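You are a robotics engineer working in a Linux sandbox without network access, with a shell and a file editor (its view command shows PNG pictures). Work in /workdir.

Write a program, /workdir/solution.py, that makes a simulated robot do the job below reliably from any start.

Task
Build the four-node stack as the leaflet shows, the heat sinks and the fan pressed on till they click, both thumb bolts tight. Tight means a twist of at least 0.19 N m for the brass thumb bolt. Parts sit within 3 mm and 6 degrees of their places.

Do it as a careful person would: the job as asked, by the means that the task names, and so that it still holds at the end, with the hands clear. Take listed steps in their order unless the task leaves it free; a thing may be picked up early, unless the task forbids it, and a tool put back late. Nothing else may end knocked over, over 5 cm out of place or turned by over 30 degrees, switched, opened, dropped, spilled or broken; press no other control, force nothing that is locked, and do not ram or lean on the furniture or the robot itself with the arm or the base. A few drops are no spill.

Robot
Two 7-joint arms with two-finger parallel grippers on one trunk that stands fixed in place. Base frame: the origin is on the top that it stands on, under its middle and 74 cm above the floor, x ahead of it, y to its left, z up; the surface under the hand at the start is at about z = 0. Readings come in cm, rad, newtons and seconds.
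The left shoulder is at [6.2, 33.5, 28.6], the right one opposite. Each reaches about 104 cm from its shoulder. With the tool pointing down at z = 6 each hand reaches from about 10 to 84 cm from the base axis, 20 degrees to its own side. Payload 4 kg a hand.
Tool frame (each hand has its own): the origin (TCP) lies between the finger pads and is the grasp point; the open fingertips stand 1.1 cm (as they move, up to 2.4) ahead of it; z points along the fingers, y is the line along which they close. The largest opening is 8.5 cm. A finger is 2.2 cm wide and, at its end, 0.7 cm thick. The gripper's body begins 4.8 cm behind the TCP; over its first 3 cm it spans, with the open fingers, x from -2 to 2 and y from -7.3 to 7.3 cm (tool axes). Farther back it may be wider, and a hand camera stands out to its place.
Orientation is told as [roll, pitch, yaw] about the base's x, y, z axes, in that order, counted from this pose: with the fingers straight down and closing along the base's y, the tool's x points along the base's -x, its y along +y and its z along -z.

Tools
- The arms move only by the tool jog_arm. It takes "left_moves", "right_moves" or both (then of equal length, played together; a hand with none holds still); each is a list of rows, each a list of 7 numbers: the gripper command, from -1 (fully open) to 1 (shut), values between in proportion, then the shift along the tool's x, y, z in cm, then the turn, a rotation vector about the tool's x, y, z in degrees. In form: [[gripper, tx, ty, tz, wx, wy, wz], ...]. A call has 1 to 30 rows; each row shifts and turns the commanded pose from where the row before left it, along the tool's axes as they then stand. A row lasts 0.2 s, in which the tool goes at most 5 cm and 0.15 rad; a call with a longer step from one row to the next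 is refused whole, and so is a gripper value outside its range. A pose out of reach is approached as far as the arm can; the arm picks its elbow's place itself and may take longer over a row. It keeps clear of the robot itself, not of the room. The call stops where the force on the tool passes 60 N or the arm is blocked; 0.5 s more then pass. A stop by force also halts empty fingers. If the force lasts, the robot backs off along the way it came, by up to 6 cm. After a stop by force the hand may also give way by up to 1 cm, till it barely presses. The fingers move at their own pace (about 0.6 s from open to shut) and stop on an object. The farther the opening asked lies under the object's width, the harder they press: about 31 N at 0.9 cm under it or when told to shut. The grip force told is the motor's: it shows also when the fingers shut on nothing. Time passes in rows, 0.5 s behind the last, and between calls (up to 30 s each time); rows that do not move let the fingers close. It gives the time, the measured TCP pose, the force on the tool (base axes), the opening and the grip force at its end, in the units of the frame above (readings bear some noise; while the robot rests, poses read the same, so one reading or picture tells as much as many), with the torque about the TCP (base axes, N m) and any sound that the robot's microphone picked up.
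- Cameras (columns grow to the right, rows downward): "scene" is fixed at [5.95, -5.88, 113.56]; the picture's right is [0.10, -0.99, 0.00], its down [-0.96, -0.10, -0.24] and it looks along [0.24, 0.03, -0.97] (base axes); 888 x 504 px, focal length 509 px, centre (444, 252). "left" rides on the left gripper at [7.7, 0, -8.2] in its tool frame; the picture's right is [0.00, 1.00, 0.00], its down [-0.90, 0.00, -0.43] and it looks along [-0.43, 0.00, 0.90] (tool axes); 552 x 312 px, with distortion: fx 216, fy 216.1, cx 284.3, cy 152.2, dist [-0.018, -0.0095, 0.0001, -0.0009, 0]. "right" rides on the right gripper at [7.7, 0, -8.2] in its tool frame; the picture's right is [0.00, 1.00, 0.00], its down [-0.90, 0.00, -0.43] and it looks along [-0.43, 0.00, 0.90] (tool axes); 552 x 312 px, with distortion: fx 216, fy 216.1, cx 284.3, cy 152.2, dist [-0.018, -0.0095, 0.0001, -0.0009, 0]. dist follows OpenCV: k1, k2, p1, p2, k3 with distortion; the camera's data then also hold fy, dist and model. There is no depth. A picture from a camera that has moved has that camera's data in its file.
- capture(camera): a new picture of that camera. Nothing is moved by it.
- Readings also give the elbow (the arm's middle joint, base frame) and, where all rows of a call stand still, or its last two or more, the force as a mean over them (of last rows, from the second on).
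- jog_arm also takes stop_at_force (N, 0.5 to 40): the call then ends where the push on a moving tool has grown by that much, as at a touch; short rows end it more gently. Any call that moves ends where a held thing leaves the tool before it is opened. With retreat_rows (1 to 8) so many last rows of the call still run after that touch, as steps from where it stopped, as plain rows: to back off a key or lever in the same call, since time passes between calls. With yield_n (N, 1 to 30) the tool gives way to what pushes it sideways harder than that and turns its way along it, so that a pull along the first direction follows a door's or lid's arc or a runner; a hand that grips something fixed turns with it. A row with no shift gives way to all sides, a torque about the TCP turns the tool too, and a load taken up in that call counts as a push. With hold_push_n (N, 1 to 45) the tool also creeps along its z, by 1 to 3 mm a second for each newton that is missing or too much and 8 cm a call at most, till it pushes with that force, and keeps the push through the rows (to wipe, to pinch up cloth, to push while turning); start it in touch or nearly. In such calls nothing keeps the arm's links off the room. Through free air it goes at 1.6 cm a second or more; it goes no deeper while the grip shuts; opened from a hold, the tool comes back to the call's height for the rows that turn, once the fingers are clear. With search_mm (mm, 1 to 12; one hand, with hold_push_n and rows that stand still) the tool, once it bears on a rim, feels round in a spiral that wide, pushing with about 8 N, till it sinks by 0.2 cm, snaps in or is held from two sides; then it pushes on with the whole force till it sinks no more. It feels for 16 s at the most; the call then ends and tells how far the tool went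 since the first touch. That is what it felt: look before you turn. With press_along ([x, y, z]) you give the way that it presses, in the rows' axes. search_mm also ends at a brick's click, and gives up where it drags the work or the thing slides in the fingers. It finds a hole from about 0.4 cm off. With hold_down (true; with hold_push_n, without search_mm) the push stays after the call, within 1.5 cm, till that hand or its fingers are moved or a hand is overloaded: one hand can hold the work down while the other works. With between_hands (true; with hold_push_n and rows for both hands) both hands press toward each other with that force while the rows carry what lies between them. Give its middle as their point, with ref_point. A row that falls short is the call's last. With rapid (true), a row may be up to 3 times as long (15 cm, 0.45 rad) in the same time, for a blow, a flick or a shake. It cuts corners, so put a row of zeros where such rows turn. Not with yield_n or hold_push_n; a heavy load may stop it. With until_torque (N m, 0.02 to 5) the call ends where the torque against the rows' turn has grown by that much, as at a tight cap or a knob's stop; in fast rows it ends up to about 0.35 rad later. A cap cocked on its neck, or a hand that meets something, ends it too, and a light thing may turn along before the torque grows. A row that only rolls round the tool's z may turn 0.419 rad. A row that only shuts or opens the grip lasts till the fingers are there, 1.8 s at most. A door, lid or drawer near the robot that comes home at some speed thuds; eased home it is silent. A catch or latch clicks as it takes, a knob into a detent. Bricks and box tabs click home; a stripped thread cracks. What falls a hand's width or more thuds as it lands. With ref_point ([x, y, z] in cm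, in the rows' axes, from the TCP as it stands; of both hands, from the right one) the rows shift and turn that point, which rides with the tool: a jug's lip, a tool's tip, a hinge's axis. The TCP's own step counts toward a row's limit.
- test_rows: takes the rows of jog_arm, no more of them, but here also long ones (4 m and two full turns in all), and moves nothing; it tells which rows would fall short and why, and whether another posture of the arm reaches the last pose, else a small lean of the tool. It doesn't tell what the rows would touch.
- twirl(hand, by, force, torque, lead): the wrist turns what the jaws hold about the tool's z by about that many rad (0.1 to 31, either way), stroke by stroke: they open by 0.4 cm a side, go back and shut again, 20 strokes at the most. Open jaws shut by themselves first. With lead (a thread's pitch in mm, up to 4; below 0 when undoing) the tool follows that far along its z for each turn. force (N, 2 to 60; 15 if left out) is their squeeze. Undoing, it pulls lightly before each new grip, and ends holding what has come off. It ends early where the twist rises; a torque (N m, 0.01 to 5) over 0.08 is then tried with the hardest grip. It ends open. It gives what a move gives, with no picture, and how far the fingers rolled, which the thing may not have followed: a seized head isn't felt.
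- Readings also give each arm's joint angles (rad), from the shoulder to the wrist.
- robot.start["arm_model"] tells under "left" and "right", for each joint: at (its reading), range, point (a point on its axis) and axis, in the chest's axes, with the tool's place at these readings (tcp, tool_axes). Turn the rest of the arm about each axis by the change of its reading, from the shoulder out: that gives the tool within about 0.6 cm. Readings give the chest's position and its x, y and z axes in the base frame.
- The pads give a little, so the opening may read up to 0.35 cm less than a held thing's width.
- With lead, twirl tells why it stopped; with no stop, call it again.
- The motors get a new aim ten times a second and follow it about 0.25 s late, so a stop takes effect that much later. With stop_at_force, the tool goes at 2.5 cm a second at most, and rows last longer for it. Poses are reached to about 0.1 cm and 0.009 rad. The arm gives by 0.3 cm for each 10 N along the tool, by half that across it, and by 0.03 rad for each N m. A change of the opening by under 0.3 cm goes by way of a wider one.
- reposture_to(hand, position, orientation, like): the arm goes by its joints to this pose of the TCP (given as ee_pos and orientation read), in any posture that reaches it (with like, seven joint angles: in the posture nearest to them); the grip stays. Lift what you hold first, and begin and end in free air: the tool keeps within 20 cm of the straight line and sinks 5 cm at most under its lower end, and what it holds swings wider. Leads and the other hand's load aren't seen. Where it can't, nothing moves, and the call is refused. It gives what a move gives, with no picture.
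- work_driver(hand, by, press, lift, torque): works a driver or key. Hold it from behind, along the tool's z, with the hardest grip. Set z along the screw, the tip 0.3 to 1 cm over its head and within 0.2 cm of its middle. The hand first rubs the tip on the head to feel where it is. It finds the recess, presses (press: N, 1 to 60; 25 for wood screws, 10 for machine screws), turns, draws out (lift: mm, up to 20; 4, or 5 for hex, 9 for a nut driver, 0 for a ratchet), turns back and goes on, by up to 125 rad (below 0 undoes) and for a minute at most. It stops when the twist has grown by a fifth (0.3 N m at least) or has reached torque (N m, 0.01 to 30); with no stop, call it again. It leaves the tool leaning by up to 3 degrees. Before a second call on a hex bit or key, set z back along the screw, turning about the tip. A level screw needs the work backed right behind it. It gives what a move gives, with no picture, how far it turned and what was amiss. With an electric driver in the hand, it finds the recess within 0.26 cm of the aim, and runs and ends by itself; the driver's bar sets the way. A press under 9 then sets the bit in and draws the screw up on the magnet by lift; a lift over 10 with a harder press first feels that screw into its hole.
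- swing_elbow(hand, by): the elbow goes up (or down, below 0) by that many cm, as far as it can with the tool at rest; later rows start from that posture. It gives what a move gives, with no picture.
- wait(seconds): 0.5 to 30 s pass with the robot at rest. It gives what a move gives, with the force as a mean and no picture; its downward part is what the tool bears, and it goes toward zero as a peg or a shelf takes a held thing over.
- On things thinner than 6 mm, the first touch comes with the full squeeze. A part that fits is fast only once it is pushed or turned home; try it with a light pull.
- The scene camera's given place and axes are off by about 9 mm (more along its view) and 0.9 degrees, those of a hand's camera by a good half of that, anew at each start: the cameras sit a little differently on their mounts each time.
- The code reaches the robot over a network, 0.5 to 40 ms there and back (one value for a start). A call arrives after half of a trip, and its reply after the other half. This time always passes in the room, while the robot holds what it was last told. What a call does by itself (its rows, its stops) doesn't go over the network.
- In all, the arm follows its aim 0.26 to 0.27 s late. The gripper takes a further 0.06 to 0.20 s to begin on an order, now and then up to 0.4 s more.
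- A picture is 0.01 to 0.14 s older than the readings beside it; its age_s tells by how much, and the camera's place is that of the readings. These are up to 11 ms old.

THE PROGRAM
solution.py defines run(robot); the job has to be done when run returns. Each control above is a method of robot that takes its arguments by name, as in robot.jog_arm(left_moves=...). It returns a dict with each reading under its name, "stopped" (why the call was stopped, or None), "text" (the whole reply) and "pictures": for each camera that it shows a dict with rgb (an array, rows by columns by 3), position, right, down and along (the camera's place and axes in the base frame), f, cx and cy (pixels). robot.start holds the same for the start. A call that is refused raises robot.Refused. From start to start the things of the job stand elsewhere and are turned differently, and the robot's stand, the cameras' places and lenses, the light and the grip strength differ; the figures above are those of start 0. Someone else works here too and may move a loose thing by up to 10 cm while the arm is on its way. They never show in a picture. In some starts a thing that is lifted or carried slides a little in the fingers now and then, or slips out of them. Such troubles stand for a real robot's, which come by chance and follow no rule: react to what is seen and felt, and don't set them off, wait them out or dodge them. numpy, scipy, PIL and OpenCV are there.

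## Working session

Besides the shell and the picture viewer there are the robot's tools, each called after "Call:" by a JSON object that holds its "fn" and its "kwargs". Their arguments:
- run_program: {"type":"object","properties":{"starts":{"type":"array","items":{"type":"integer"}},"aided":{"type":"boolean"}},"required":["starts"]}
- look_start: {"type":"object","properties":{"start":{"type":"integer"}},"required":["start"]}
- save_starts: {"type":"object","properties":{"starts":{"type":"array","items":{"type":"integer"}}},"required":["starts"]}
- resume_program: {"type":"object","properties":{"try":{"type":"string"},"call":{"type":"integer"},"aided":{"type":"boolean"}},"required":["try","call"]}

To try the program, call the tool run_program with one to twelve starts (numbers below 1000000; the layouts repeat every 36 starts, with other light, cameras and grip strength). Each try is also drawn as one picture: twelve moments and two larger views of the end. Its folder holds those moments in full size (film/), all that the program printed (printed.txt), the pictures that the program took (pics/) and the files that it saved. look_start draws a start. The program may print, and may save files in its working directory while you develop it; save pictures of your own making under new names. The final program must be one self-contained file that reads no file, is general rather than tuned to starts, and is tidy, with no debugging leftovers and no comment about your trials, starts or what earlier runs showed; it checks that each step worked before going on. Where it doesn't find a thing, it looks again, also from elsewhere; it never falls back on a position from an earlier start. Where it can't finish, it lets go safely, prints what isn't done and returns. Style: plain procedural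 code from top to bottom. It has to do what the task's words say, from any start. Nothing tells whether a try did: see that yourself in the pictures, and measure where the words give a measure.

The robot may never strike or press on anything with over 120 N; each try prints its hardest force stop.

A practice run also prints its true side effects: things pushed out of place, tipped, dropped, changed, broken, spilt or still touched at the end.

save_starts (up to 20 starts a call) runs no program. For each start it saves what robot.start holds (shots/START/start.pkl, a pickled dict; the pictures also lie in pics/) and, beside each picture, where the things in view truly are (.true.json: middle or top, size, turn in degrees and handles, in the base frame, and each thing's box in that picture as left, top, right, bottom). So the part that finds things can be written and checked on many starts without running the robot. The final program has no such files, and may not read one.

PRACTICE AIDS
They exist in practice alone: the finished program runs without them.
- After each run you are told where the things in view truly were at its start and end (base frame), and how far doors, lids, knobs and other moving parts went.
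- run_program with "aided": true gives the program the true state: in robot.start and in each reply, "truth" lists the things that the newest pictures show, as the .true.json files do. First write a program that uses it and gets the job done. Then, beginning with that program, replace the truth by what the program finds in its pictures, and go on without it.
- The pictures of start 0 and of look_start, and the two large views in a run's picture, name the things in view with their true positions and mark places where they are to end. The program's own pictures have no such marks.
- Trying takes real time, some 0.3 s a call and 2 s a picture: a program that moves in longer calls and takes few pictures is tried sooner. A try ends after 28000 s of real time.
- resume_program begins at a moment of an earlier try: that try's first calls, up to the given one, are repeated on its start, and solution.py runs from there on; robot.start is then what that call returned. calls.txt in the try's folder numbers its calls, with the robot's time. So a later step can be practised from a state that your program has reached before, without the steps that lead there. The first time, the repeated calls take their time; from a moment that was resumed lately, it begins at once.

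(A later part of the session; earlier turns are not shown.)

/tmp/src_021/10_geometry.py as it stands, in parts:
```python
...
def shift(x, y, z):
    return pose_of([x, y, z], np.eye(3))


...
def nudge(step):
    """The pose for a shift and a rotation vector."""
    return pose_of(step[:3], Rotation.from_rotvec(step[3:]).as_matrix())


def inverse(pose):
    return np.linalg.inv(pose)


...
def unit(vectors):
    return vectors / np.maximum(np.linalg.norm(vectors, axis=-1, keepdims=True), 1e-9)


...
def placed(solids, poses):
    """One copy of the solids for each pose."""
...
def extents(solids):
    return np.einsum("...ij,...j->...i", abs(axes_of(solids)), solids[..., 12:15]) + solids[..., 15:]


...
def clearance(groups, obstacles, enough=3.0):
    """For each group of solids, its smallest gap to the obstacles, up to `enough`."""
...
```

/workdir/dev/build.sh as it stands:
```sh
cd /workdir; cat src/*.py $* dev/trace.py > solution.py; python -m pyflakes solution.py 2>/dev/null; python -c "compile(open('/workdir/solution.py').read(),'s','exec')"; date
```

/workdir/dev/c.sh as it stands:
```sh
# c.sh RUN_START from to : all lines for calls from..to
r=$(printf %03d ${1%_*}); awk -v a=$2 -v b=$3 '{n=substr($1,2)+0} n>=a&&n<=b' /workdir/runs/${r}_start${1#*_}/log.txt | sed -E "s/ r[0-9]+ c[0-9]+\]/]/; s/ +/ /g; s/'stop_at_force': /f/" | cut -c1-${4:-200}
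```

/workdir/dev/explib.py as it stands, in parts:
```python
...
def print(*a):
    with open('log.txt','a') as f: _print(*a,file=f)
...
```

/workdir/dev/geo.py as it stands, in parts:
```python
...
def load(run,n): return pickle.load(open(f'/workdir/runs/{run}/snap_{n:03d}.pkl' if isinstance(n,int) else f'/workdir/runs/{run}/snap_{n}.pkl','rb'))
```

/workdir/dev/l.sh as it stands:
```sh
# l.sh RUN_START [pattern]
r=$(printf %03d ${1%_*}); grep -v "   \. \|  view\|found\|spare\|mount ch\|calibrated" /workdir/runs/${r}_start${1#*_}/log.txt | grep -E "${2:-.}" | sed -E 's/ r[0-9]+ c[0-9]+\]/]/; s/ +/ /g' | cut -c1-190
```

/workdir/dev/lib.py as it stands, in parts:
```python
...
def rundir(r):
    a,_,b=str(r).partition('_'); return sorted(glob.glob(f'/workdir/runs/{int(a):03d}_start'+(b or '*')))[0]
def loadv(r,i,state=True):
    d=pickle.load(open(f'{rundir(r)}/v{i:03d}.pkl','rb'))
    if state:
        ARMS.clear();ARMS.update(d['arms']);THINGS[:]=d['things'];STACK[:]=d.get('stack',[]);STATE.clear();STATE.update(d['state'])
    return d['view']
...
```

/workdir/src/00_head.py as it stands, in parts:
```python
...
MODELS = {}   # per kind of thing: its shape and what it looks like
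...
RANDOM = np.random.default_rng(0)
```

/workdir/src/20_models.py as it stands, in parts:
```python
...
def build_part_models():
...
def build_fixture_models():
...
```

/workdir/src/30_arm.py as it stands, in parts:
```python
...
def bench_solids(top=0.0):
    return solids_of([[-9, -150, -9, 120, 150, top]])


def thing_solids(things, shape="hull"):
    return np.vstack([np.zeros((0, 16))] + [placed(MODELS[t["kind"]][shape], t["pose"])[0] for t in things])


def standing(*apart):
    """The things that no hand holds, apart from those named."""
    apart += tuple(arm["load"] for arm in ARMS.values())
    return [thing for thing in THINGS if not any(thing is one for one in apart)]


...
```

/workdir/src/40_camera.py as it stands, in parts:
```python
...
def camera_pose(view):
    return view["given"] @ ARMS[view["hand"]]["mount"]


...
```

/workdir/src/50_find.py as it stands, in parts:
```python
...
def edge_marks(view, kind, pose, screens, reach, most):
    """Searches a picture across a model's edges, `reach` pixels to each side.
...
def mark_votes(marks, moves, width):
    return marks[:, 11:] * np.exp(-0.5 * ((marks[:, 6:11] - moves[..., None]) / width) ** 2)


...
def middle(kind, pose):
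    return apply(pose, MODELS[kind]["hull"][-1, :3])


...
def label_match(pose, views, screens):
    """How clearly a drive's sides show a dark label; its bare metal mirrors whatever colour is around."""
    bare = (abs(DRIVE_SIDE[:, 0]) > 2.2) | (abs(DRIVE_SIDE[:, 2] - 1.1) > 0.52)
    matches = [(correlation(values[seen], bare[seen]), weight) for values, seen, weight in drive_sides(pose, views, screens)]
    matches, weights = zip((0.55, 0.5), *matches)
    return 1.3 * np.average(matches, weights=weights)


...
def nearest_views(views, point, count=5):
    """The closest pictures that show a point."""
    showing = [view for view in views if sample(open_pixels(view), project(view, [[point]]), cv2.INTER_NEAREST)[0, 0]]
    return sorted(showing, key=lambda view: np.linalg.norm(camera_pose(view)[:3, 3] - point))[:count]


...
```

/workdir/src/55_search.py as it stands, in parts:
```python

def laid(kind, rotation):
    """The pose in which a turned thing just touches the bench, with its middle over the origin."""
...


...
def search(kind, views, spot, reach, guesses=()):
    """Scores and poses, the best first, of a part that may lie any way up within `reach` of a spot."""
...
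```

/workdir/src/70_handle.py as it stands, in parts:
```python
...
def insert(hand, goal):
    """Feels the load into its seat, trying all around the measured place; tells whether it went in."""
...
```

```bash
cd /workdir; grep -n "from_below" src/60_plan.py | head -2; cat > /tmp/e.py <<'E'
import sys; sys.path.insert(0,'dev'); from sub import *
put('55_','laid','''def laid(kind, rotation):
    """The pose in which a turned thing just touches the bench, with its middle over the origin."""
    solids = placed(MODELS[kind]["hull" if kind == "bolt" else "solids"], rotation)[0]
    return shift(*-middle(kind, rotation)[:2], (extents(solids)[:, 2] - solids[:, 2]).max()) @ rotation
''')
E
python /tmp/e.py; sh dev/build.sh; ls runs | tail -1
```

```text
42:    straight, crosswise, from_below = np.eye(4), turn(2, 90), turn(0, 180)
50:                       + grasps_on("board", shift(2.6, 0, 0) @ from_below, 5.6, 3, 0, [-0.9], 1.5))
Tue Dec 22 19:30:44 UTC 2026
021_start48
```

Call:
{"fn": "run_program", "kwargs": {"starts": [42,44,55,57,61,70], "aided": true}}

```text
start 42: the program ran to its end; ended at 2475 s after 1184 calls; force stops 0; side effects: none; picture: runs/022_start42/film.png
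truly, at the start (base frame, cm): stack base middle [24.6, -5.4, 1.0], turned -92.0 degrees; blue deck middle [41.9, 26.5, 1.7], turned -85.0 degrees; node board middle [28.1, -44.1, 0.8], turned 3.0 degrees; silver drive middle [47.6, -43.2, 1.1], turned -66.0 degrees; green deck middle [23.4, 10.2, 1.7], turned -102.0 degrees; node board middle [16.6, -28.9, 0.8], turned -112.0 degrees; silver drive middle [62.6, -33.1, 1.1], turned 179.0 degrees; yellow deck middle [23.6, 26.0, 1.7], turned -24.0 degrees; node board middle [37.0, -5.3, 1.8], turned 95.0 degrees; silver drive middle [47.7, -22.2, 1.6], turned 0.0 degrees; red deck middle [43.3, 11.6, 1.7], turned -92.0 degrees; node board middle [64.9, -40.7, 0.8], turned -179.0 degrees; silver drive middle [47.7, -26.2, 1.6], turned 0.0 degrees; white roof middle [41.8, -4.5, 0.6], turned -92.0 degrees; black heat sink middle [42.1, -39.9, 0.7], turned 24.0 degrees; black heat sink middle [39.0, -47.7, 0.7], turned -6.0 degrees
truly, at the end (base frame, cm): stack base middle [24.6, -5.5, 1.0], turned -92.0 degrees; blue deck middle [24.6, -5.5, 3.1], turned -92.0 degrees; green deck middle [24.6, -5.5, 5.9], turned -92.0 degrees; node board middle [23.0, -5.6, 11.4], turned -92.0 degrees; yellow deck middle [24.7, -5.5, 8.7], turned -92.0 degrees; red deck middle [24.7, -5.5, 11.5], turned -92.0 degrees; white roof middle [24.6, -5.5, 13.1], turned -92.0 degrees; black heat sink middle [23.0, -4.3, 11.6], turned 89.0 degrees; roof fan middle [24.6, -5.5, 13.9], turned 178.0 degrees; brass thumb bolt middle [29.2, -0.4, 8.1], turned -96.0 degrees; brass thumb bolt middle [20.0, -10.6, 8.1], turned -113.0 degrees
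The stack is built and both bolts are tight.

start 44: the program ran to its end; ended at 1487 s after 733 calls; force stops 0; side effects: none; picture: runs/022_start44/film.png
truly, at the start (base frame, cm): stack base middle [29.9, -0.1, 1.0], turned -84.0 degrees; blue deck middle [44.3, 30.7, 1.7], turned -92.0 degrees; node board middle [17.3, 0.6, 0.8], turned -100.0 degrees; silver drive middle [45.5, -11.4, 1.6], turned 4.0 degrees; green deck middle [12.1, 15.0, 1.7], turned -57.0 degrees; node board middle [17.4, -27.8, 2.3], turned 105.0 degrees; silver drive middle [45.8, -15.4, 1.6], turned 4.0 degrees; yellow deck middle [28.8, 22.7, 1.7], turned -98.0 degrees; node board middle [45.3, -0.3, 1.9], turned -160.0 degrees; silver drive middle [28.6, -38.5, 1.1], turned -139.0 degrees; red deck middle [42.3, 15.4, 1.7], turned -88.0 degrees; node board middle [44.6, -36.9, 0.8], turned -152.0 degrees; silver drive middle [46.3, -23.3, 1.6], turned 4.0 degrees; white roof middle [44.7, 0.5, 0.6], turned -92.0 degrees; black heat sink middle [16.2, -23.2, 0.7], turned -173.0 degrees; black heat sink middle [50.0, -29.5, 0.7], turned 37.0 degrees
truly, at the end (base frame, cm): stack base middle [29.9, -0.2, 1.0], turned -83.0 degrees; blue deck middle [29.9, -0.2, 3.1], turned -83.0 degrees; green deck middle [29.9, -0.2, 5.9], turned -83.0 degrees; node board middle [28.3, -0.5, 11.4], turned -83.0 degrees; yellow deck middle [30.0, -0.2, 8.7], turned -83.0 degrees; red deck middle [30.0, -0.2, 11.5], turned -83.0 degrees; white roof middle [29.9, -0.2, 13.1], turned -83.0 degrees; black heat sink middle [28.1, 0.8, 11.6], turned 97.0 degrees; roof fan middle [29.9, -0.2, 13.9], turned -173.0 degrees; brass thumb bolt middle [33.7, 5.5, 8.1],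 turned -102.0 degrees; brass thumb bolt middle [26.1, -6.0, 8.1], turned -146.0 degrees
The stack is built and both bolts are tight.

start 55: the program ran to its end; ended at 1970 s after 961 calls; force stops 0; side effects: none; picture: runs/022_start55/film.png
truly, at the start (base frame, cm): stack base middle [20.4, -45.0, 1.0], turned -73.0 degrees; blue deck middle [31.1, -12.4, 1.7], turned -87.0 degrees; node board middle [17.3, -75.9, 2.4], turned 9.0 degrees; silver drive middle [41.2, -55.5, 1.6], turned 0.0 degrees; green deck middle [21.8, -28.5, 1.7], turned -92.0 degrees; node board middle [39.5, -75.2, 0.8], turned -27.0 degrees; silver drive middle [41.2, -59.5, 1.6], turned 0.0 degrees; yellow deck middle [2.2, -15.8, 1.7], turned -5.0 degrees; node board middle [6.6, -73.3, 2.2], turned -125.0 degrees; silver drive middle [59.1, -76.0, 1.1], turned -112.0 degrees; red deck middle [42.4, -26.7, 1.7], turned -91.0 degrees; node board middle [40.2, -43.8, 1.9], turned 102.0 degrees; silver drive middle [41.2, -67.5, 1.6], turned 0.0 degrees; white roof middle [38.6, -42.8, 0.6], turned -63.0 degrees; black heat sink middle [26.6, -86.3, 0.7], turned 39.0 degrees; black heat sink middle [55.5, -84.2, 0.7], turned -163.0 degrees
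truly, at the end (base frame, cm): stack base middle [20.4, -45.0, 1.0], turned -73.0 degrees; blue deck middle [20.4, -45.0, 3.1], turned -72.0 degrees; green deck middle [20.4, -45.0, 5.9], turned -72.0 degrees; node board middle [18.9, -45.6, 11.4], turned -72.0 degrees; yellow deck middle [20.4, -45.0, 8.7], turned -72.0 degrees; red deck middle [20.5, -45.0, 11.5], turned -72.0 degrees; white roof middle [20.5, -45.0, 13.1], turned -72.0 degrees; roof fan middle [20.5, -45.0, 13.9], turned -162.0 degrees; brass thumb bolt middle [23.1, -38.7, 8.1], turned -69.0 degrees; brass thumb bolt middle [17.7, -51.4, 8.1], turned -86.0 degrees
The stack is built and both bolts are tight.

start 57: the program ran to its end; ended at 1903 s after 936 calls; force stops 0; side effects: none; picture: runs/022_start57/film.png
truly, at the start (base frame, cm): stack base middle [24.5, -18.6, 1.0], turned -94.0 degrees; blue deck middle [35.5, 11.6, 1.7], turned -88.0 degrees; node board middle [11.6, -49.1, 0.8], turned 27.0 degrees; silver drive middle [41.9, -29.3, 1.6], turned -1.0 degrees; green deck middle [18.7, -2.6, 1.7], turned -89.0 degrees; node board middle [18.2, -60.0, 0.8], turned 23.0 degrees; silver drive middle [61.9, -43.7, 1.1], turned 163.0 degrees; yellow deck middle [17.2, 12.2, 1.7], turned -93.0 degrees; node board middle [23.8, -33.7, 2.4], turned -23.0 degrees; silver drive middle [41.7, -37.3, 1.6], turned -1.0 degrees; red deck middle [39.6, -4.9, 1.7], turned 84.0 degrees; node board middle [11.9, -19.4, 0.8], turned 71.0 degrees; silver drive middle [63.8, -49.8, 1.1], turned -137.0 degrees; white roof middle [39.4, -19.8, 0.6], turned -5.0 degrees; black heat sink middle [39.2, -62.7, 0.7], turned 151.0 degrees; black heat sink middle [54.8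, -49.8, 0.7], turned 44.0 degrees
truly, at the end (base frame, cm): stack base middle [24.5, -18.7, 1.0], turned -95.0 degrees; blue deck middle [24.5, -18.7, 3.1], turned -95.0 degrees; node board middle [22.9, -18.6, 8.6], turned -95.0 degrees; green deck middle [24.5, -18.7, 5.9], turned -95.0 degrees; node board middle [22.8, -18.6, 11.4], turned -95.0 degrees; yellow deck middle [24.5, -18.7, 8.7], turned -95.0 degrees; node board middle [22.9, -18.6, 3.0], turned -95.0 degrees; red deck middle [24.5, -18.7, 11.5], turned -95.0 degrees; node board middle [22.8, -18.6, 5.8], turned -95.0 degrees; white roof middle [24.5, -18.7, 13.1], turned -95.0 degrees; black heat sink middle [22.9, -17.4, 11.6], turned 85.0 degrees; roof fan middle [24.5, -18.7, 13.9], turned 175.0 degrees; brass thumb bolt middle [29.4, -13.8, 8.1], turned -131.0 degrees; brass thumb bolt middle [19.6, -23.5, 8.1], turned -90.0 degrees
The stack is built and both bolts are tight.

start 61: the program ran to its end; ended at 1651 s after 795 calls; force stops 0; side effects: none; picture: runs/022_start61/film.png
truly, at the start (base frame, cm): stack base middle [23.9, -16.8, 1.0], turned 116.0 degrees; blue deck middle [43.6, 16.1, 1.7], turned -93.0 degrees; node board middle [18.7, -39.9, 2.3], turned -55.0 degrees; silver drive middle [44.6, -28.4, 1.6], turned -1.0 degrees; green deck middle [25.8, 0.7, 1.7], turned 167.0 degrees; node board middle [21.9, -54.6, 0.8], turned 34.0 degrees; silver drive middle [45.3, -46.6, 1.1], turned -160.0 degrees; yellow deck middle [27.1, 16.5, 1.7], turned -80.0 degrees; node board middle [45.8, -53.8, 2.0], turned 12.0 degrees; silver drive middle [61.1, -51.2, 1.1], turned 89.0 degrees; red deck middle [45.6, 0.7, 1.7], turned 65.0 degrees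; node board middle [35.3, -32.1, 2.4], turned -94.0 degrees; silver drive middle [44.5, -40.4, 1.6], turned -1.0 degrees; white roof middle [41.7, -17.8, 0.6], turned -102.0 degrees; black heat sink middle [15.6, -39.9, 0.7], turned -75.0 degrees; black heat sink middle [64.2, -43.1, 0.7], turned 150.0 degrees
truly, at the end (base frame, cm): stack base middle [23.9, -16.9, 1.0], turned 116.0 degrees; blue deck middle [23.9, -16.9, 3.1], turned 116.0 degrees; green deck middle [24.0, -16.9, 5.9], turned 116.0 degrees; node board middle [25.5, -16.2, 8.6], turned 116.0 degrees; yellow deck middle [24.0, -16.9, 8.7], turned 116.0 degrees; node board middle [25.5, -16.1, 11.4], turned 115.0 degrees; red deck middle [24.0, -16.9, 11.5], turned 116.0 degrees; white roof middle [24.0, -16.9, 13.1], turned 116.0 degrees; black heat sink middle [26.0, -17.3, 11.6], turned -65.0 degrees; roof fan middle [24.0, -16.9, 13.9], turned -64.0 degrees; brass thumb bolt middle [22.2, -23.5, 8.1], turned 100.0 degrees; brass thumb bolt middle [25.6, -10.2, 8.1], turned 102.0 degrees
The stack is built and both bolts are tight.

start 70: the program ran to its end; ended at 1568 s after 822 calls; force stops 0; side effects: none; picture: runs/022_start70/film.png
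truly, at the start (base frame, cm): stack base middle [21.0, -22.1, 1.0], turned 70.0 degrees; blue deck middle [40.1, 11.8, 1.7], turned -94.0 degrees; node board middle [25.8, -37.4, 2.4], turned -90.0 degrees; silver drive middle [46.2, -30.5, 1.6], turned 0.0 degrees; green deck middle [22.0, -4.2, 1.7], turned -87.0 degrees; node board middle [21.6, -49.2, 2.2], turned 101.0 degrees; silver drive middle [46.2, -34.5, 1.6], turned 0.0 degrees; yellow deck middle [11.3, 14.7, 1.7], turned 95.0 degrees; node board middle [36.5, -38.2, 2.4], turned 15.0 degrees; silver drive middle [57.9, -57.7, 1.1], turned 74.0 degrees; red deck middle [40.0, -3.4, 1.7], turned -91.0 degrees; node board middle [38.1, -20.5, 1.6], turned 30.0 degrees; silver drive middle [46.2, -42.5, 1.6], turned 0.0 degrees; white roof middle [44.8, -18.1, 0.6], turned 80.0 degrees; black heat sink middle [15.4, -35.3, 0.7], turned -148.0 degrees; black heat sink middle [22.6, -59.4, 0.7], turned 10.0 degrees
truly, at the end (base frame, cm): stack base middle [25.3, -19.7, 1.0], turned 74.0 degrees; blue deck middle [25.4, -19.7, 3.1], turned 74.0 degrees; green deck middle [25.4, -19.7, 5.9], turned 74.0 degrees; node board middle [27.1, -20.1, 11.4], turned 74.0 degrees; yellow deck middle [25.4, -19.7, 8.7], turned 74.0 degrees; red deck middle [25.4, -19.7, 11.5], turned 74.0 degrees; white roof middle [25.4, -19.7, 13.1], turned 74.0 degrees; roof fan middle [25.4, -19.7, 13.9], turned -106.0 degrees; brass thumb bolt middle [19.6, -23.5, 8.1], turned 55.0 degrees; brass thumb bolt middle [31.1, -15.9, 8.1], turned 60.0 degrees
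The stack is built and both bolts are tight.
```

```bash
cd /workdir; cat > dev/m.sh <<'E'
# m.sh RUN_START : short story: only plans that are not plain, or that were followed by trouble
sh /workdir/dev/l.sh $1 "PLAN|MISS|TIGHT|ROOM|RESULT|stack|REFUS|CRASH|Error|NOTE|STOP|again|way up|TRUE diff|left the tool" | sed -E 's/tool \[.*//; s/ by \[.*//; s/TRUE differs/TRUE/; s/heat sink/sink/g; s/-?0\.00\]/0]/g; s/ tilt 0\.0//g; s/found again/  ag/; s/(  ag.*yaw.*) \[.*/\1/; s/([0-9]\.[0-9]{2})[0-9]+/\1/g; s/ [0-9]+s\]/]/; s/(TIGHTEN [a-z]+ [0-9]+).*/\1/; s/ yaw (-?[0-9]+)\.[0-9]/ y\1/g' | awk '/PLAN/&&/ seat /{ held=$0; next} {if(held&&/MISS|TRUE|NOTE/) print held; held=""; print}' | cut -c1-${2:-125}
E
sed -i 's/\\|found\\|spare/\\|found [^a]\\|spare/' dev/l.sh; sh dev/m.sh 22_42
```

```text
[63]   ag roof 13 0.27 [41.83 -4.49 0] y-92
[74]   ag sink 13 0.35 [35.52 -42.65 -0.05] y102 tilt 3.6
[80] way up sink 0.65 0.0
[91]   ag sink 13 0.31 [57.07 -44.08 0] y154
[98] way up sink -0.23 0.0
[102] TRUE drive [47.6, -43.2, 1.1] -66.0 0
[109]   ag drive 13 0.17 [47.46 -43.30 -0.20] y113 tilt 3.9
[118]   ag drive 27 0.19 [47.48 -43.27 -0.20] y113 tilt 3.9
[128]   ag drive 8 0.19 [47.58 -43.27 -0.18] y114 tilt 1.5
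[135] way up drive 0.03 -0.03
[140] TRUE drive [62.6, -33.1, 1.1] 179.0 0
[148]   ag drive 13 0.16 [62.72 -33.03 0] y179
[157]   ag drive 27 0.19 [73.76 -10.00 3.50] y87 tilt 19.6
[168]   ag drive 8 0.2 [73.76 -10.00 3.50] y87 tilt 19.6
[174] way up drive 0.0 0.0
[174] ROOM 4.0 30 None
[306] PLAN drive seat right 1.1 [47.70 -26.16 0.50] y-0 
[318] MISS
[321] TRUE drive [47.9, -26.2, 1.6] 0.0 0
[327]   ag drive 13 0.16 [47.89 -26.13 0.50] y0
[336]   ag drive 27 0.24 [62.71 -33.12 0] y177
[347]   ag drive 8 0.21 [62.70 -33.11 0] y178
[357] way up drive 0.02 -0.02
[446] PLAN drive detour right 5.7 [62.70 -33.11 0] y178 to [33.82 23.06 0] y-144 
[455] MISS
[465]   ag drive 13 0.2 [62.69 -33.54 -0.03] y178 tilt 11.6
[474]   ag drive 27 0.31 [47.86 -26.10 0.50] y-0
[484]   ag drive 8 0.19 [47.91 -26.16 0.50] y0
[491] way up drive 0.18 -0.18
[510] PLAN sink detour right 5.7 [39.07 -47.81 0] y173 to [26.23 18.05 0] y-43 
[528] TRUE sink [26.3, 18.1, 0.7] 136.0 0
[535]   ag sink 13 0.3 [26.33 18.06 -0.04] y-43
[541] way up sink 1.42 0.0
[557] PLAN red deck seat left 0.4 [43.31 11.57 0] y-91 
[569] MISS
[578]   ag red deck 13 0.46 [43.40 11.62 0] y-91
[596] PLAN board seat left 2.8 [16.65 -28.89 0] y-111 
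[615] NOTE survey for drive 30
[667] PLAN drive look right 5.4 [15.49 -3.10 13.52] y88 tilt 54.6 to [49.72 15.34 0] y49 
[678]   ag drive 13 0.25 [28.26 -5.67 11.16] y88 tilt 30.9
[687]   ag drive 27 0.17 [30.69 -7.03 9.16] y89 tilt 18.8
[696]   ag drive 8 0.07 [29.56 -4.46 5.02] y88 tilt 68.3
[696] PLAN drive look right 5.9 [62.68 -33.08 0] y179 to [37.43 17.12 0] y-155 
[708]   ag drive 13 0.16 [62.69 -33.09 0] y179
[718]   ag drive 27 0.14 [62.67 -33.08 0] y178
[730]   ag drive 8 0.19 [62.70 -33.10 0] y179
[740] way up drive 0.01 -0.01
[740] PLAN drive detour right 6.8 [62.70 -33.10 0] y179 to [45.63 6.39 0] y167 
[760] TRUE drive [45.3, 6.5, 1.1] 168.0 0
[766]   ag drive 13 0.12 [45.29 6.35 0] y167
[775]   ag drive 27 0.16 [30.67 -1.05 12.62] y88 tilt 11.3
[784]   ag drive 8 0.15 [45.28 6.35 0] y166
[790] way up drive 0.24 -0.24
[808] PLAN sink push right 14.8 [57.07 -44.08 1.30] y-25 tilt 180.0 to [54.11 -44.60 1.30] y-25 tilt 180.0 
[829]   ag sink 13 0.3 [54.67 -44.27 0] y151
[835] way up sink 0.0 0.0
[835] PLAN sink push right 11.1 [54.67 -44.27 0] y151 to [51.67 -44.27 0] y151 
[857]   ag sink 13 0.23 [50.58 -44.50 0] y156
[867]   ag sink 27 0.22 [50.60 -44.43 0] y156
[877]   ag sink 8 0.24 [50.66 -44.35 0.02] y-21 tilt 5.7
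[884] way up sink -0.00 0.0
[884] PLAN sink detour right 5.8 [50.66 -44.35 0.02] y-21 tilt 5.7 to [44.00 -33.84 0] y-23 
[906]   ag sink 13 0.39 [44.04 -33.91 0] y157
[912] way up sink 0.75 0.0
[967] PLAN bolt seat right 0.4 [54.47 -33.48 0.53] y0 tilt 0.8 
[992] MISS
[1001]   ag bolt 13 0.27 [29.76 -0.78 1.23] y-91 tilt 2.8
[1017] PLAN bolt seat right 0.5 [54.61 -38.57 0.46] y-0 tilt 0.4 
[1021] MISS
[1030]   ag bolt 13 0.41 [54.44 -38.70 0.47] y-0 tilt 2.1
[1047] TIGHTEN left 150
[1116] TIGHTEN left 150
[1184] RESULT []
```

View /workdir/runs/022_start42/film.png

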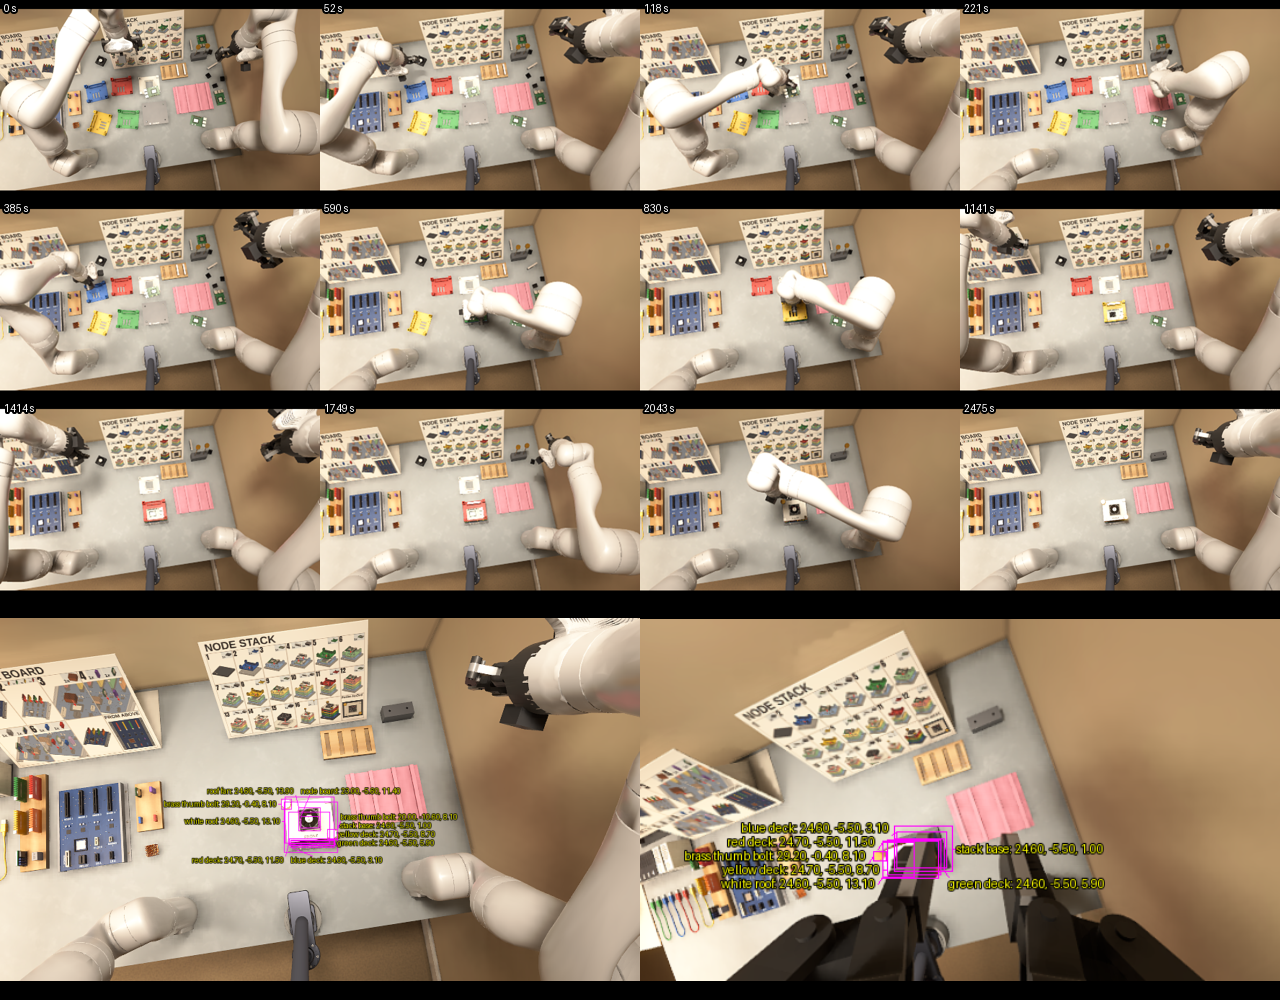

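```bash
cd /workdir; for s in 44 55 57 61 70; do echo "== $s"; sh dev/m.sh 22_$s 100 | grep -v "TIGHT\|RESULT\|TRUE" | sed -E 's/ to \[.*//; s/\] +ag/] ag/; s/([0-9]\.[0-9])[0-9] (-?[0-9]+\.[0-9])[0-9] /\1 \2 /; s/ y-?[0-9]+//; s/^\[[0-9]+\] (ag|way up) /\1 /' | tr '\n' ';'; echo; done
```

```text
== 44
ag drive 13 0.22 [45.4 -11.3 0.50];way up drive 0.21 -0.21;[70] ROOM 4.0 30 None;[132] PLAN sink seat right 2.0 [67.3 -30.2 0] ;[135] MISS;ag sink 13 0.37 [67.3 -30.2 0];way up sink 1.08 0.0;[333] PLAN sink push right 10.2 [54.5 -41.9 0];[336] MISS;ag sink 13 0.39 [54.5 -41.9 0];way up sink 1.71 0.0;[354] PLAN sink push left 10.7 [54.5 -41.9 0];ag sink 13 0.34 [45.3 -39.2 0.03] tilt 4.4;way up sink 2.45 0.0;[475] PLAN sink look left 1.9 [16.2 -23.1 0] ;ag sink 13 0.42 [16.2 -23.1 0.08] tilt 5.6;way up sink 3.97 0.0;
== 55
[54] ROOM 5.24 30 None;[110] PLAN sink seat right 3.1 [36.5 -83.4 0] ;[121] MISS;ag sink 13 0.43 [21.5 -56.5 -0.07] tilt 3.0;way up sink -0.52 0.0;[154] PLAN green deck seat left 1.1 [21.8 -28.4 0] ;[161] MISS;ag green deck 13 0.38 [26.7 -29.5 0];[210] PLAN drive seat right 1.7 [41.2 -59.4 0.50] ;[221] MISS;ag drive 13 0.12 [28.1 -46.4 0.92] tilt 13.8;ag drive 27 0.07 [22.9 -43.8 7.32] tilt 84.8;ag drive 8 0.26 [18.6 -38.7 2.26] tilt 1.2;way up drive 0.01 -0.01;[273] PLAN sink detour right 7.6 [55.4 -84.1 0];ag sink 13 0.47 [31.3 -69.9 -0.07] tilt 3.5;way up sink 3.78 0.0;[381] PLAN sink push right 9.4 [46.4 -86.8 0];ag sink 13 0.42 [40.4 -85.6 -0.14] tilt 2.0;way up sink 6.96 0.0;[446] PLAN board seat right 4.4 [39.4 -75.1 -0.15] tilt 0.3 ;[455] MISS;ag board 13 0.3 [39.6 -74.8 0];[467] PLAN board detour right 5.0 [39.6 -74.8 0];ag board 13 0.32 [32.0 -75.5 -0.14];[506] PLAN drive detour left 11.6 [18.6 -38.7 2.26] tilt 1.2;[513] MISS;ag drive 13 0.18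 [12.0 -48.7 0];ag drive 27 0.15 [40.8 -52.4 3.38] tilt 113.4;ag drive 8 0.15 [40.9 -63.3 1.66] tilt 56.9;way up drive -0.20 0.20;[550] PLAN drive detour right 17.6 [40.8 -61.5 2.86] tilt 123.1;ag drive 13 0.28 [30.4 -21.8 0.55] tilt 90.0;way up drive 0.37 -0.37;[578] PLAN drive detour right 8.1 [30.4 -21.8 0.55] tilt 90.0;ag drive 13 0.23 [30.4 -74.7 0];way up drive 0.30 -0.30;[631] PLAN sink detour right 17.5 [21.6 -56.5 1.23] tilt 177.0;ag sink 13 0.47 [37.6 -30.0 1.10] tilt 90.0;way up sink -0.50 3.55;[660] PLAN sink detour right 9.2 [38.0 -28.7 1.10] tilt 90.0;ag sink 13 0.47 [33.2 -26.9 0];way up sink 11.77 0.0;[723] PLAN fan seat right 1.4 [45.4 -15.2 0] ;[733] MISS;ag fan 13 0.25 [45.2 -21.8 1.90] tilt 179.4;ag fan 27 0.52 [45.2 -21.9 -0.10] tilt 0.1;ag fan 8 0.55 [45.1 -21.9 -0.10] tilt 0.1;
== 57
ag drive 13 0.2 [63.8 -49.8 0];ag drive 27 0.31 [63.9 -49.9 -0.07] tilt 4.0;way up drive 0.18 -0.18;[83] ROOM 6.84 30 None;[221] PLAN sink detour right 3.2 [51.9 -55.8 0];ag sink 13 0.44 [43.8 6.6 0.02] tilt 0.2;way up sink 1.87 0.0;[291] PLAN board detour right 4.7 [11.6 -49.1 0];ag board 13 0.29 [35.3 9.3 0] tilt 0.1;[438] PLAN sink push right 12.8 [39.2 -62.6 0];ag sink 13 0.41 [36.7 -62.9 0];way up sink -0.10 0.0;[465] PLAN sink push right 15.2 [36.7 -62.9 0];ag sink 13 0.42 [34.1 -63.3 -0.02] tilt 5.2;way up sink 0.03 0.0;[493] NOTE survey for sink 36.83;[549] PLAN sink look right 13.3 [34.1 -63.3 0];ag sink 13 0.41 [34.1 -63.2 0] tilt 6.1;way up sink 0.97 0.0;[570] PLAN sink push right 15.4 [34.1 -63.2 0] tilt 6.1;ag sink 13 0.37 [30.8 -63.3 0];way up sink -0.24 0.0;[598] PLAN sink detour right 18.6 [30.8 -63.3 1.30] tilt 180.0;[608] MISS;ag sink 13 0.38 [30.5 -62.0 0];way up sink 0.48 0.0;[625] PLAN sink detour right 7.8 [30.5 -62.0 0];ag sink 13 0.4 [42.8 -5.8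 0];way up sink 2.32 0.0;
== 61
ag drive 13 0.2 [45.3 -46.6 0];ag drive 27 0.23 [26.9 -24.0 1.39] tilt 51.4;ag drive 8 0.21 [45.3 -46.6 0];way up drive 0.24 -0.24;[90] ROOM 4.0 30 None;[180] PLAN green deck seat left 0.7 [25.8 0.7 0] ;[187] MISS;ag green deck 13 0.37 [18.3 2.7 0];[246] PLAN drive seat right 3.9 [45.3 -46.6 0] ;[271] PLAN sink look left 2.7 [15.5 -39.9 -0.08] tilt 5.0 ;ag sink 13 0.39 [15.5 -39.9 0];way up sink 2.31 0.0;[407] PLAN board detour right 7.0 [45.4 -53.8 1.13] tilt 16.5;ag board 13 0.29 [39.5 13.2 0];[463] PLAN drive detour right 4.8 [61.1 -51.2 0];ag drive 13 0.17 [45.3 -4.0 -0.14] tilt 1.7;way up drive 0.22 -0.22;[517] PLAN sink look right 3.7 [43.6 -54.0 -0.14] tilt 2.8;ag sink 13 0.44 [43.6 -54.0 -0.14] tilt 2.8;way up sink 3.09 0.0;[534] PLAN sink detour right 3.7 [43.6 -54.0 -0.14] tilt 2.8;ag sink 13 0.5 [48.0 -3.9 0];way up sink 5.62 0.0;
== 70
ag drive 13 0.31 [46.2 -42.4 0.50];way up drive 0.18 -0.18;[74] ROOM 32.0 16.17 [5.9 1.0 0. ];[94] stack 0.49 [21.0 -22.0 0] [23.71 -21.74 0] y76;[94] ROOM 32.0 13.24 [ 3.0 -0.5 0. ];[113] stack 0.47 [23.7 -21.7 0] [24.63 -21.90 0] y76;[113] ROOM 32.0 11.04 [1.4 3.9 0. ];[131] stack 0.49 [24.6 -21.8 0] [25.37 -19.61 0] y73;[267] PLAN sink detour right 3.9 [37.4 -57.9 0];ag sink 13 0.47 [49.0 13.8 0] tilt 0.1;way up sink 3.33 0.0;[381] PLAN sink detour left 5.6 [15.4 -35.1 0];ag sink 13 0.42 [40.7 10.4 0.05] tilt 4.7;way up sink 3.19 0.0;[470] PLAN drive seat right 4.7 [46.2 -42.4 0.50] ;[495] PLAN sink detour right 5.7 [22.7 -59.4 0];ag sink 13 0.49 [49.6 2.7 0];way up sink 3.44 0.0;
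```

```bash
cd /workdir; sh dev/c.sh 22_42 311 318 170; echo; sh dev/c.sh 22_42 450 455 170; echo; sh dev/c.sh 22_42 563 569 200; echo; sh dev/c.sh 22_42 976 992 150; sh dev/c.sh 22_42 1020 1021 170
```

```text
[311 608s] view 70 right
[311 608s] last look drive 0.26 [-0.01 -0.25 -0. 0. 0. -1.55]
[312 608s] . jog_a r [ 47.67 -26.13 3.94] [ 0.1 0. 178.4] F [-0.1 0.5 0.4] o 1.9 {f6}
[313 611s] . jog_a r [ 47.65 -26.14 3.92] [ 0.1 -0.1 178.4] F [ 0.5 0.1 -0.3] o 1.11 
[314 612s] . jog_a r [ 47.69 -26.16 8.98] [ 0.1 0. 178.4] F [ 0. 0.8 -0.3] o 1.07 {f15}
[315 615s] . repos r [ 47.67 -26.16 12.01] [ 0.1 0. 178.4] F [ 0.6 0.1 -0.3] o 0.05 dq=0.00 
[316 616s] . repos r [ 47.69 -26.17 12.01] [ 0.1 0. 178.4] F [ 1. 0.3 -0.1] o 0.05 dq=2.30 stopped (right hand): the held thing left the tool; the commanded pose is now t
[317 617s] . jog_a r [ 47.69 -26.16 12. ] [ 0.1 0. 178.4] F [0.4 0. 0.7] o 1.6 
[318 618s] . jog_a r [ 47.67 -26.17 17.01] [ 0.1 0. 178.4] F [-0.4 0.7 -0.1] o 1.6 {f15}
[318 620s] MISS

[450 893s] . repos r [ 55.05 -30.71 20.31] [21.4 7. 32.2] F [-0.4 0.6 -1.4] o 3.14 dq=0.01 
[451 897s] . repos r [ 30.3 -40.39 63.24] [ 10.8 -23. -43.4] F [ 0.4 -0.2 -0.4] o 3.14 dq=0.01 
[452 912s] . repos r [ 55.04 -40.33 42.17] [ 5.4 -6.6 -33.7] F [0.3 0.3 0.1] o 3.14 dq=0.00 
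[453 915s] . repos r [ 62.88 -33.23 8.68] [ 0. 10. -28.1] F [ 0.1 0. -0.3] o 3.14 dq=0.06 
[455 918s] view 93 right
[455 918s] last look drive 0.07 [ 0.11 -0.17 -0. 0. -0. -0.32]
[455 918s] MISS

[564 1146s] view 116 left
[564 1146s] last look red deck 0.43 [ 0.28 -0.45 0. -0. 0. -0.13]
[565 1146s] . jog_a l [47.22 11.44 2.88] [ 0.1 0. 88.1] F [-0.5 0.4 0.1] o 2.66 {f6}
[566 1148s] . jog_a l [47.23 11.44 2.9 ] [ 0.1 0. 88.2] F [ 0. -0.5 0.2] o 1.81 
[567 1149s] . jog_a l [47.17 11.36 6.73] [ 0.1 0. 88.2] F [-0.3 0.2 -0.2] o 0.0 {f15} stopped in row 9 (left hand): the held thing left the tool; the commanded pose is now the measured one
[568 1152s] . jog_a l [47.14 11.39 6.68] [ 0.1 0. 88.1] F [ 0.4 0.2 -0.5] o 2.27 
[569 1153s] . jog_a l [47.07 11.36 11.69] [ 0. 0. 88.1] F [ 0.1 -0.2 0.7] o 2.27 {f15}
[569 1155s] MISS

[976 1988s] . jog_a r [ 54.7 -33.5 21.96] [ -0.5 0.6 -59.9] F [0.1 0.1 0.4] o 2.48 {f15}
[977 1990s] . repos r [29.19 -0.37 34.11] [ 0. 0. -151.7] F [-0.6 0.1 -1.1] o 2.48 dq=0.03 
[978 1999s] . repos r [29.18 -0.31 31.13] [ 0. 0. -151.7] F [-0.5 0.3 -0.4] o 2.48 dq=0.03 
[980 2001s] view 209 right
[980 2001s] support roof 0.25 0.53 [ 0.79 1. 0. -0. -0. 0.34]
[980 2001s] in hand 0.36 [0.52 0.24 0.14 0.09 0.06 0. ] 0.42 [-0.61 0.2 1.91 0.08 0.23 -0. ] 
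[981 2001s] . jog_a r [29.22 -0.37 29.93] [ 0. 0. -151.7] F [-0.6 1.2 0.2] o 2.48 {f6}
[982 2002s] . jog_a r [29.21 -0.35 16.7 ] [ 0. 0. -151.7] F [-0.2 0.5 -1.3] o 2.48 {f2.5} TOUCH
[982 2008s] down [-0.31 0.61 0.68]
[983 2008s] . jog_a r [29.22 -0.38 16.88] [ 0. 0. -151.8] F [-0.7 -0.6 0.5] o 2.96 
[984 2010s] . jog_a r [29.21 -0.39 21.84] [ 0. 0.1 -151.7] F [-0.9 0.1 0.1] o 2.96 {f15}
[986 2013s] view 210 right
[986 2013s] after bolt 0.17 [ 0.09 0.15 -0. 0. 0. 0.04]
[987 2013s] . repos r [31.45 -0.44 30.39] [ -0.1 -14.7 -179.8] F [ 0.4 -0.8 0.9] o 2.96 dq=0.00 
[989 2016s] view 211 right
[990 2016s] . repos r [28.94 1.72 30.34] [ 0. -14.8 -80.2] F [0.4 0.5 1.2] o 2.96 dq=0.01 
[992 2022s] view 212 right
[992 2022s] after bolt 0.33 [-2.64 2.03 -0.6 0.9 0.96 -0. ]
[992 2022s] MISS
[1021 2083s] view 219 right
[1021 2083s] last look bolt 0.06 [ 0.56 -0.04 -0. 0. 0. -0. ]
[1021 2083s] MISS
```

```bash
cd /workdir; sh dev/c.sh 22_55 217 221 130;  sh dev/c.sh 22_55 116 120 130; sh dev/c.sh 22_55 729 732 130; cat > dev/drvset.py <<'E'
exec(open('/workdir/dev/lib.py').read())
import re
build_part_models();build_fixture_models()
def rounds(r,kind):
    ids=[];E=[];prev=[]
    for l in open(rundir(r)+'/log.txt'):
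        m=re.search(r'view (\d+)',l)
        if m: ids.append(int(m[1]))
        m=re.search(r'found again (.*?) (\d+) ',l)
        if m and m[1]==kind:
            prev=(prev if m[2]!='13' else [])+ids[-3:];E.append((prev,int(m[2]),l.split()[0][1:]))
    return E
def aim_of(V):
    A=[];B=[]
    for v in V:
        C=camera_pose(v);d=C[:3,:3]@unit(np.array([0,-.2,1]));M=np.eye(3)-np.outer(d,d);A.append(M);B.append(M@C[:3,3])
    return np.linalg.lstsq(np.vstack(A),np.hstack(B),rcond=None)[0]
def truths(r,ids): return [t for i in ids for t in pickle.load(open(f'{rundir(r)}/v{i:03d}.pkl','rb'))['truth'] or []]
if len(sys.argv)>1:
  for r in sys.argv[1:]:
    out=[]
    for ids,reach,c in rounds(r,'drive'):
        V=[loadv(r,i) for i in ids];T=[t for t in truths(r,ids) if 'drive' in t['name']];o=[]
        for s,p in search('drive',V,aim_of(V[-3:]),reach):
            if len(o)<5 and not any(np.linalg.norm(middle('drive',p)-middle('drive',q))<1.5 for _,q in o): o.append((s,p))
        out.append((r,ids,c,[(s,p,min([np.linalg.norm(middle('drive',p)-t['centre']) for t in T]+[99])) for s,p in o]))
    pickle.dump(out,open(f'/tmp/drv_{r}.pkl','wb'))
E
export OMP_NUM_THREADS=1 OPENBLAS_NUM_THREADS=1; time (python dev/drvset.py 22_42 &  python dev/drvset.py 22_55 22_44 22_57 22_61 22_70; wait)
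```

```text
[217 407s] . jog_a r [ 41.52 -59.55 9.27] [ 0. -10.2 179.8] F [-0.7 -0.4 -0.2] o 1.07 {f15}
[218 410s] . repos r [ 41.44 -59.6 12.27] [ -0.1 -10.3 179.4] F [-0.6 0.4 -1. ] o 1.07 dq=0.01 
[219 411s] . repos r [ 36.27 -55.23 12.91] [ -0.3 -8.7 157.3] F [-0.9 -0.1 1.1] o 0.0 dq=0.67 stopped (right hand): the held thing
[220 413s] . jog_a r [ 36.28 -55.23 12.89] [ -0.3 -8.8 157.4] F [ 0.4 -0.1 -0.1] o 1.58 
[221 414s] . jog_a r [ 36.24 -55.23 17.9 ] [ -0.3 -8.7 157.4] F [-0.9 0. -0.6] o 1.58 {f15}
[221 416s] MISS
[116 214s] . jog_a r [ 36.26 -83.11 3.06] [ -0.1 -19.9 -55.9] F [ 0. -0.2 -0.2] o 2.18 
[117 215s] . jog_a r [ 36.38 -83.17 8.26] [ -0.1 -19.9 -55.9] F [-0.1 -0.9 -0.1] o 2.18 {f15}
[118 218s] . repos r [ 36.34 -83.07 15.17] [ 3.5 -19.7 -66.3] F [0.4 0.7 0.3] o 2.18 dq=0.01 
[119 219s] . repos r [ 21.05 -50.46 10.14] [ 0.6 -19.8 134.1] F [-1. 0.1 -0.3] o 0.0 dq=0.19 stopped (right hand): the held thing 
[120 227s] . jog_a r [ 21.06 -50.46 10.14] [ 0.6 -19.8 134.1] F [0. 0.6 1. ] o 2.67 
[729 1449s] . jog_a r [ 45.55 -14.98 3.19] [ 0. -9.9 -95. ] F [-0.1 0. 0.7] o 5.01 
[730 1451s] . jog_a r [ 45.51 -15. 8.22] [ 0.1 -9.9 -95. ] F [-0.3 0.4 0.6] o 5.01 {f15}
[731 1454s] . repos r [ 39.18 -36.7 15.82] [ 0.5 -7.8 -164.3] F [-0.2 -0.6 -0.7] o 0.01 dq=0.09 stopped (right hand): the held thi
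[732 1456s] . jog_a r [ 39.23 -36.61 15.76] [ 0.5 -7.8 -164.1] F [ 0.2 0.9 -0.2] o 5.48 
real	2m45.462s
user	4m49.176s
sys	0m1.047s
```

```bash
cd /workdir; cat > /tmp/a.py <<'E'
import sys;sys.argv=sys.argv[:1]
exec(open('/workdir/dev/drvset.py').read())
E0=MODELS['drive']['edges'].copy()
body=(abs(E0[:,0])>3.4)|(abs(E0[:,2]-1.1)>1)
G={'L':body&(E0[:,3]>.5),'S':body&(E0[:,3]<.5),'ll':~body&(E0[:,3]>.5),'ls':~body&(E0[:,3]<.5)}
def sup(p,W,S,m):
    MODELS['drive']['edges']=E0[m];M=np.vstack([edge_marks(v,'drive',p,S,4,600) for v in W]);MODELS['drive']['edges']=E0
    on,b,a=mark_votes(M,np.zeros(len(M))+[[0],[-2.2],[2.2]],.7).max(axis=2).sum(axis=1) if len(M) else (0,0,0)
    return f"{on/(len(M)+3)*100:2.0f}-{.4*(a+b)/(len(M)+3)*100:2.0f}"
def stable(p,S):
    S=np.vstack([S,bench_solids()]);F=shift(*middle('drive',p));c=clearance(placed(MODELS['drive']['hull'],p),S)[0]
    P=[F@nudge(np.r_[RANDOM.normal(0,.15,2),-.4,RANDOM.normal(0,.15,3)])@inverse(F)@p for _ in range(200)]
    return f"{c:.2f} {clearance(placed(MODELS['drive']['hull'],P),S,.1).max():.2f}"
R=[]
for f in sorted(glob.glob('/tmp/drv_22*.pkl')):
    for r,ids,c,o in pickle.load(open(f,'rb')):
        V=[loadv(r,i) for i in ids];S=thing_solids(standing(),'solids')
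        for s,p,d in o:
            if s<.115 and d>.6: continue
            W=nearest_views(V,middle('drive',p),6)
            R.append((d<.6,f"{'REAL' if d<.6 else '  - '} {r[3:]}@{c} {s:.2f} {middle('drive',p).round()} t{np.degrees(np.arccos(min(abs(p[2,2]),1))):.0f}".ljust(42)+' '.join(sup(p,W,S,m) for m in G.values())+f" lab{label_match(p,W,S):.2f} {stable(p,S)}"))
for _,l in sorted(R): print(l)
E
python /tmp/a.py
```

```text
Traceback (most recent call last):
  File "/tmp/a.py", line 17, in <module>
    V=[loadv(r,i) for i in ids];S=thing_solids(standing(),'solids')
       ~~~~~^^^^^
  File "<string>", line 18, in loadv
  File "<string>", line 16, in rundir
ValueError: invalid literal for int() with base 10: '(np.float64(0.2529986273762832), array([[  1.  ,  -0.01,  -0.  ,  46.16],\n       [  0.01,   1.  ,   0.  , -30.51],\n       [  0.  ,  -0.  ,   1.  ,   0.5 ],\n       [  0.  ,   0.  ,   0.  ,   1.  ]]
```

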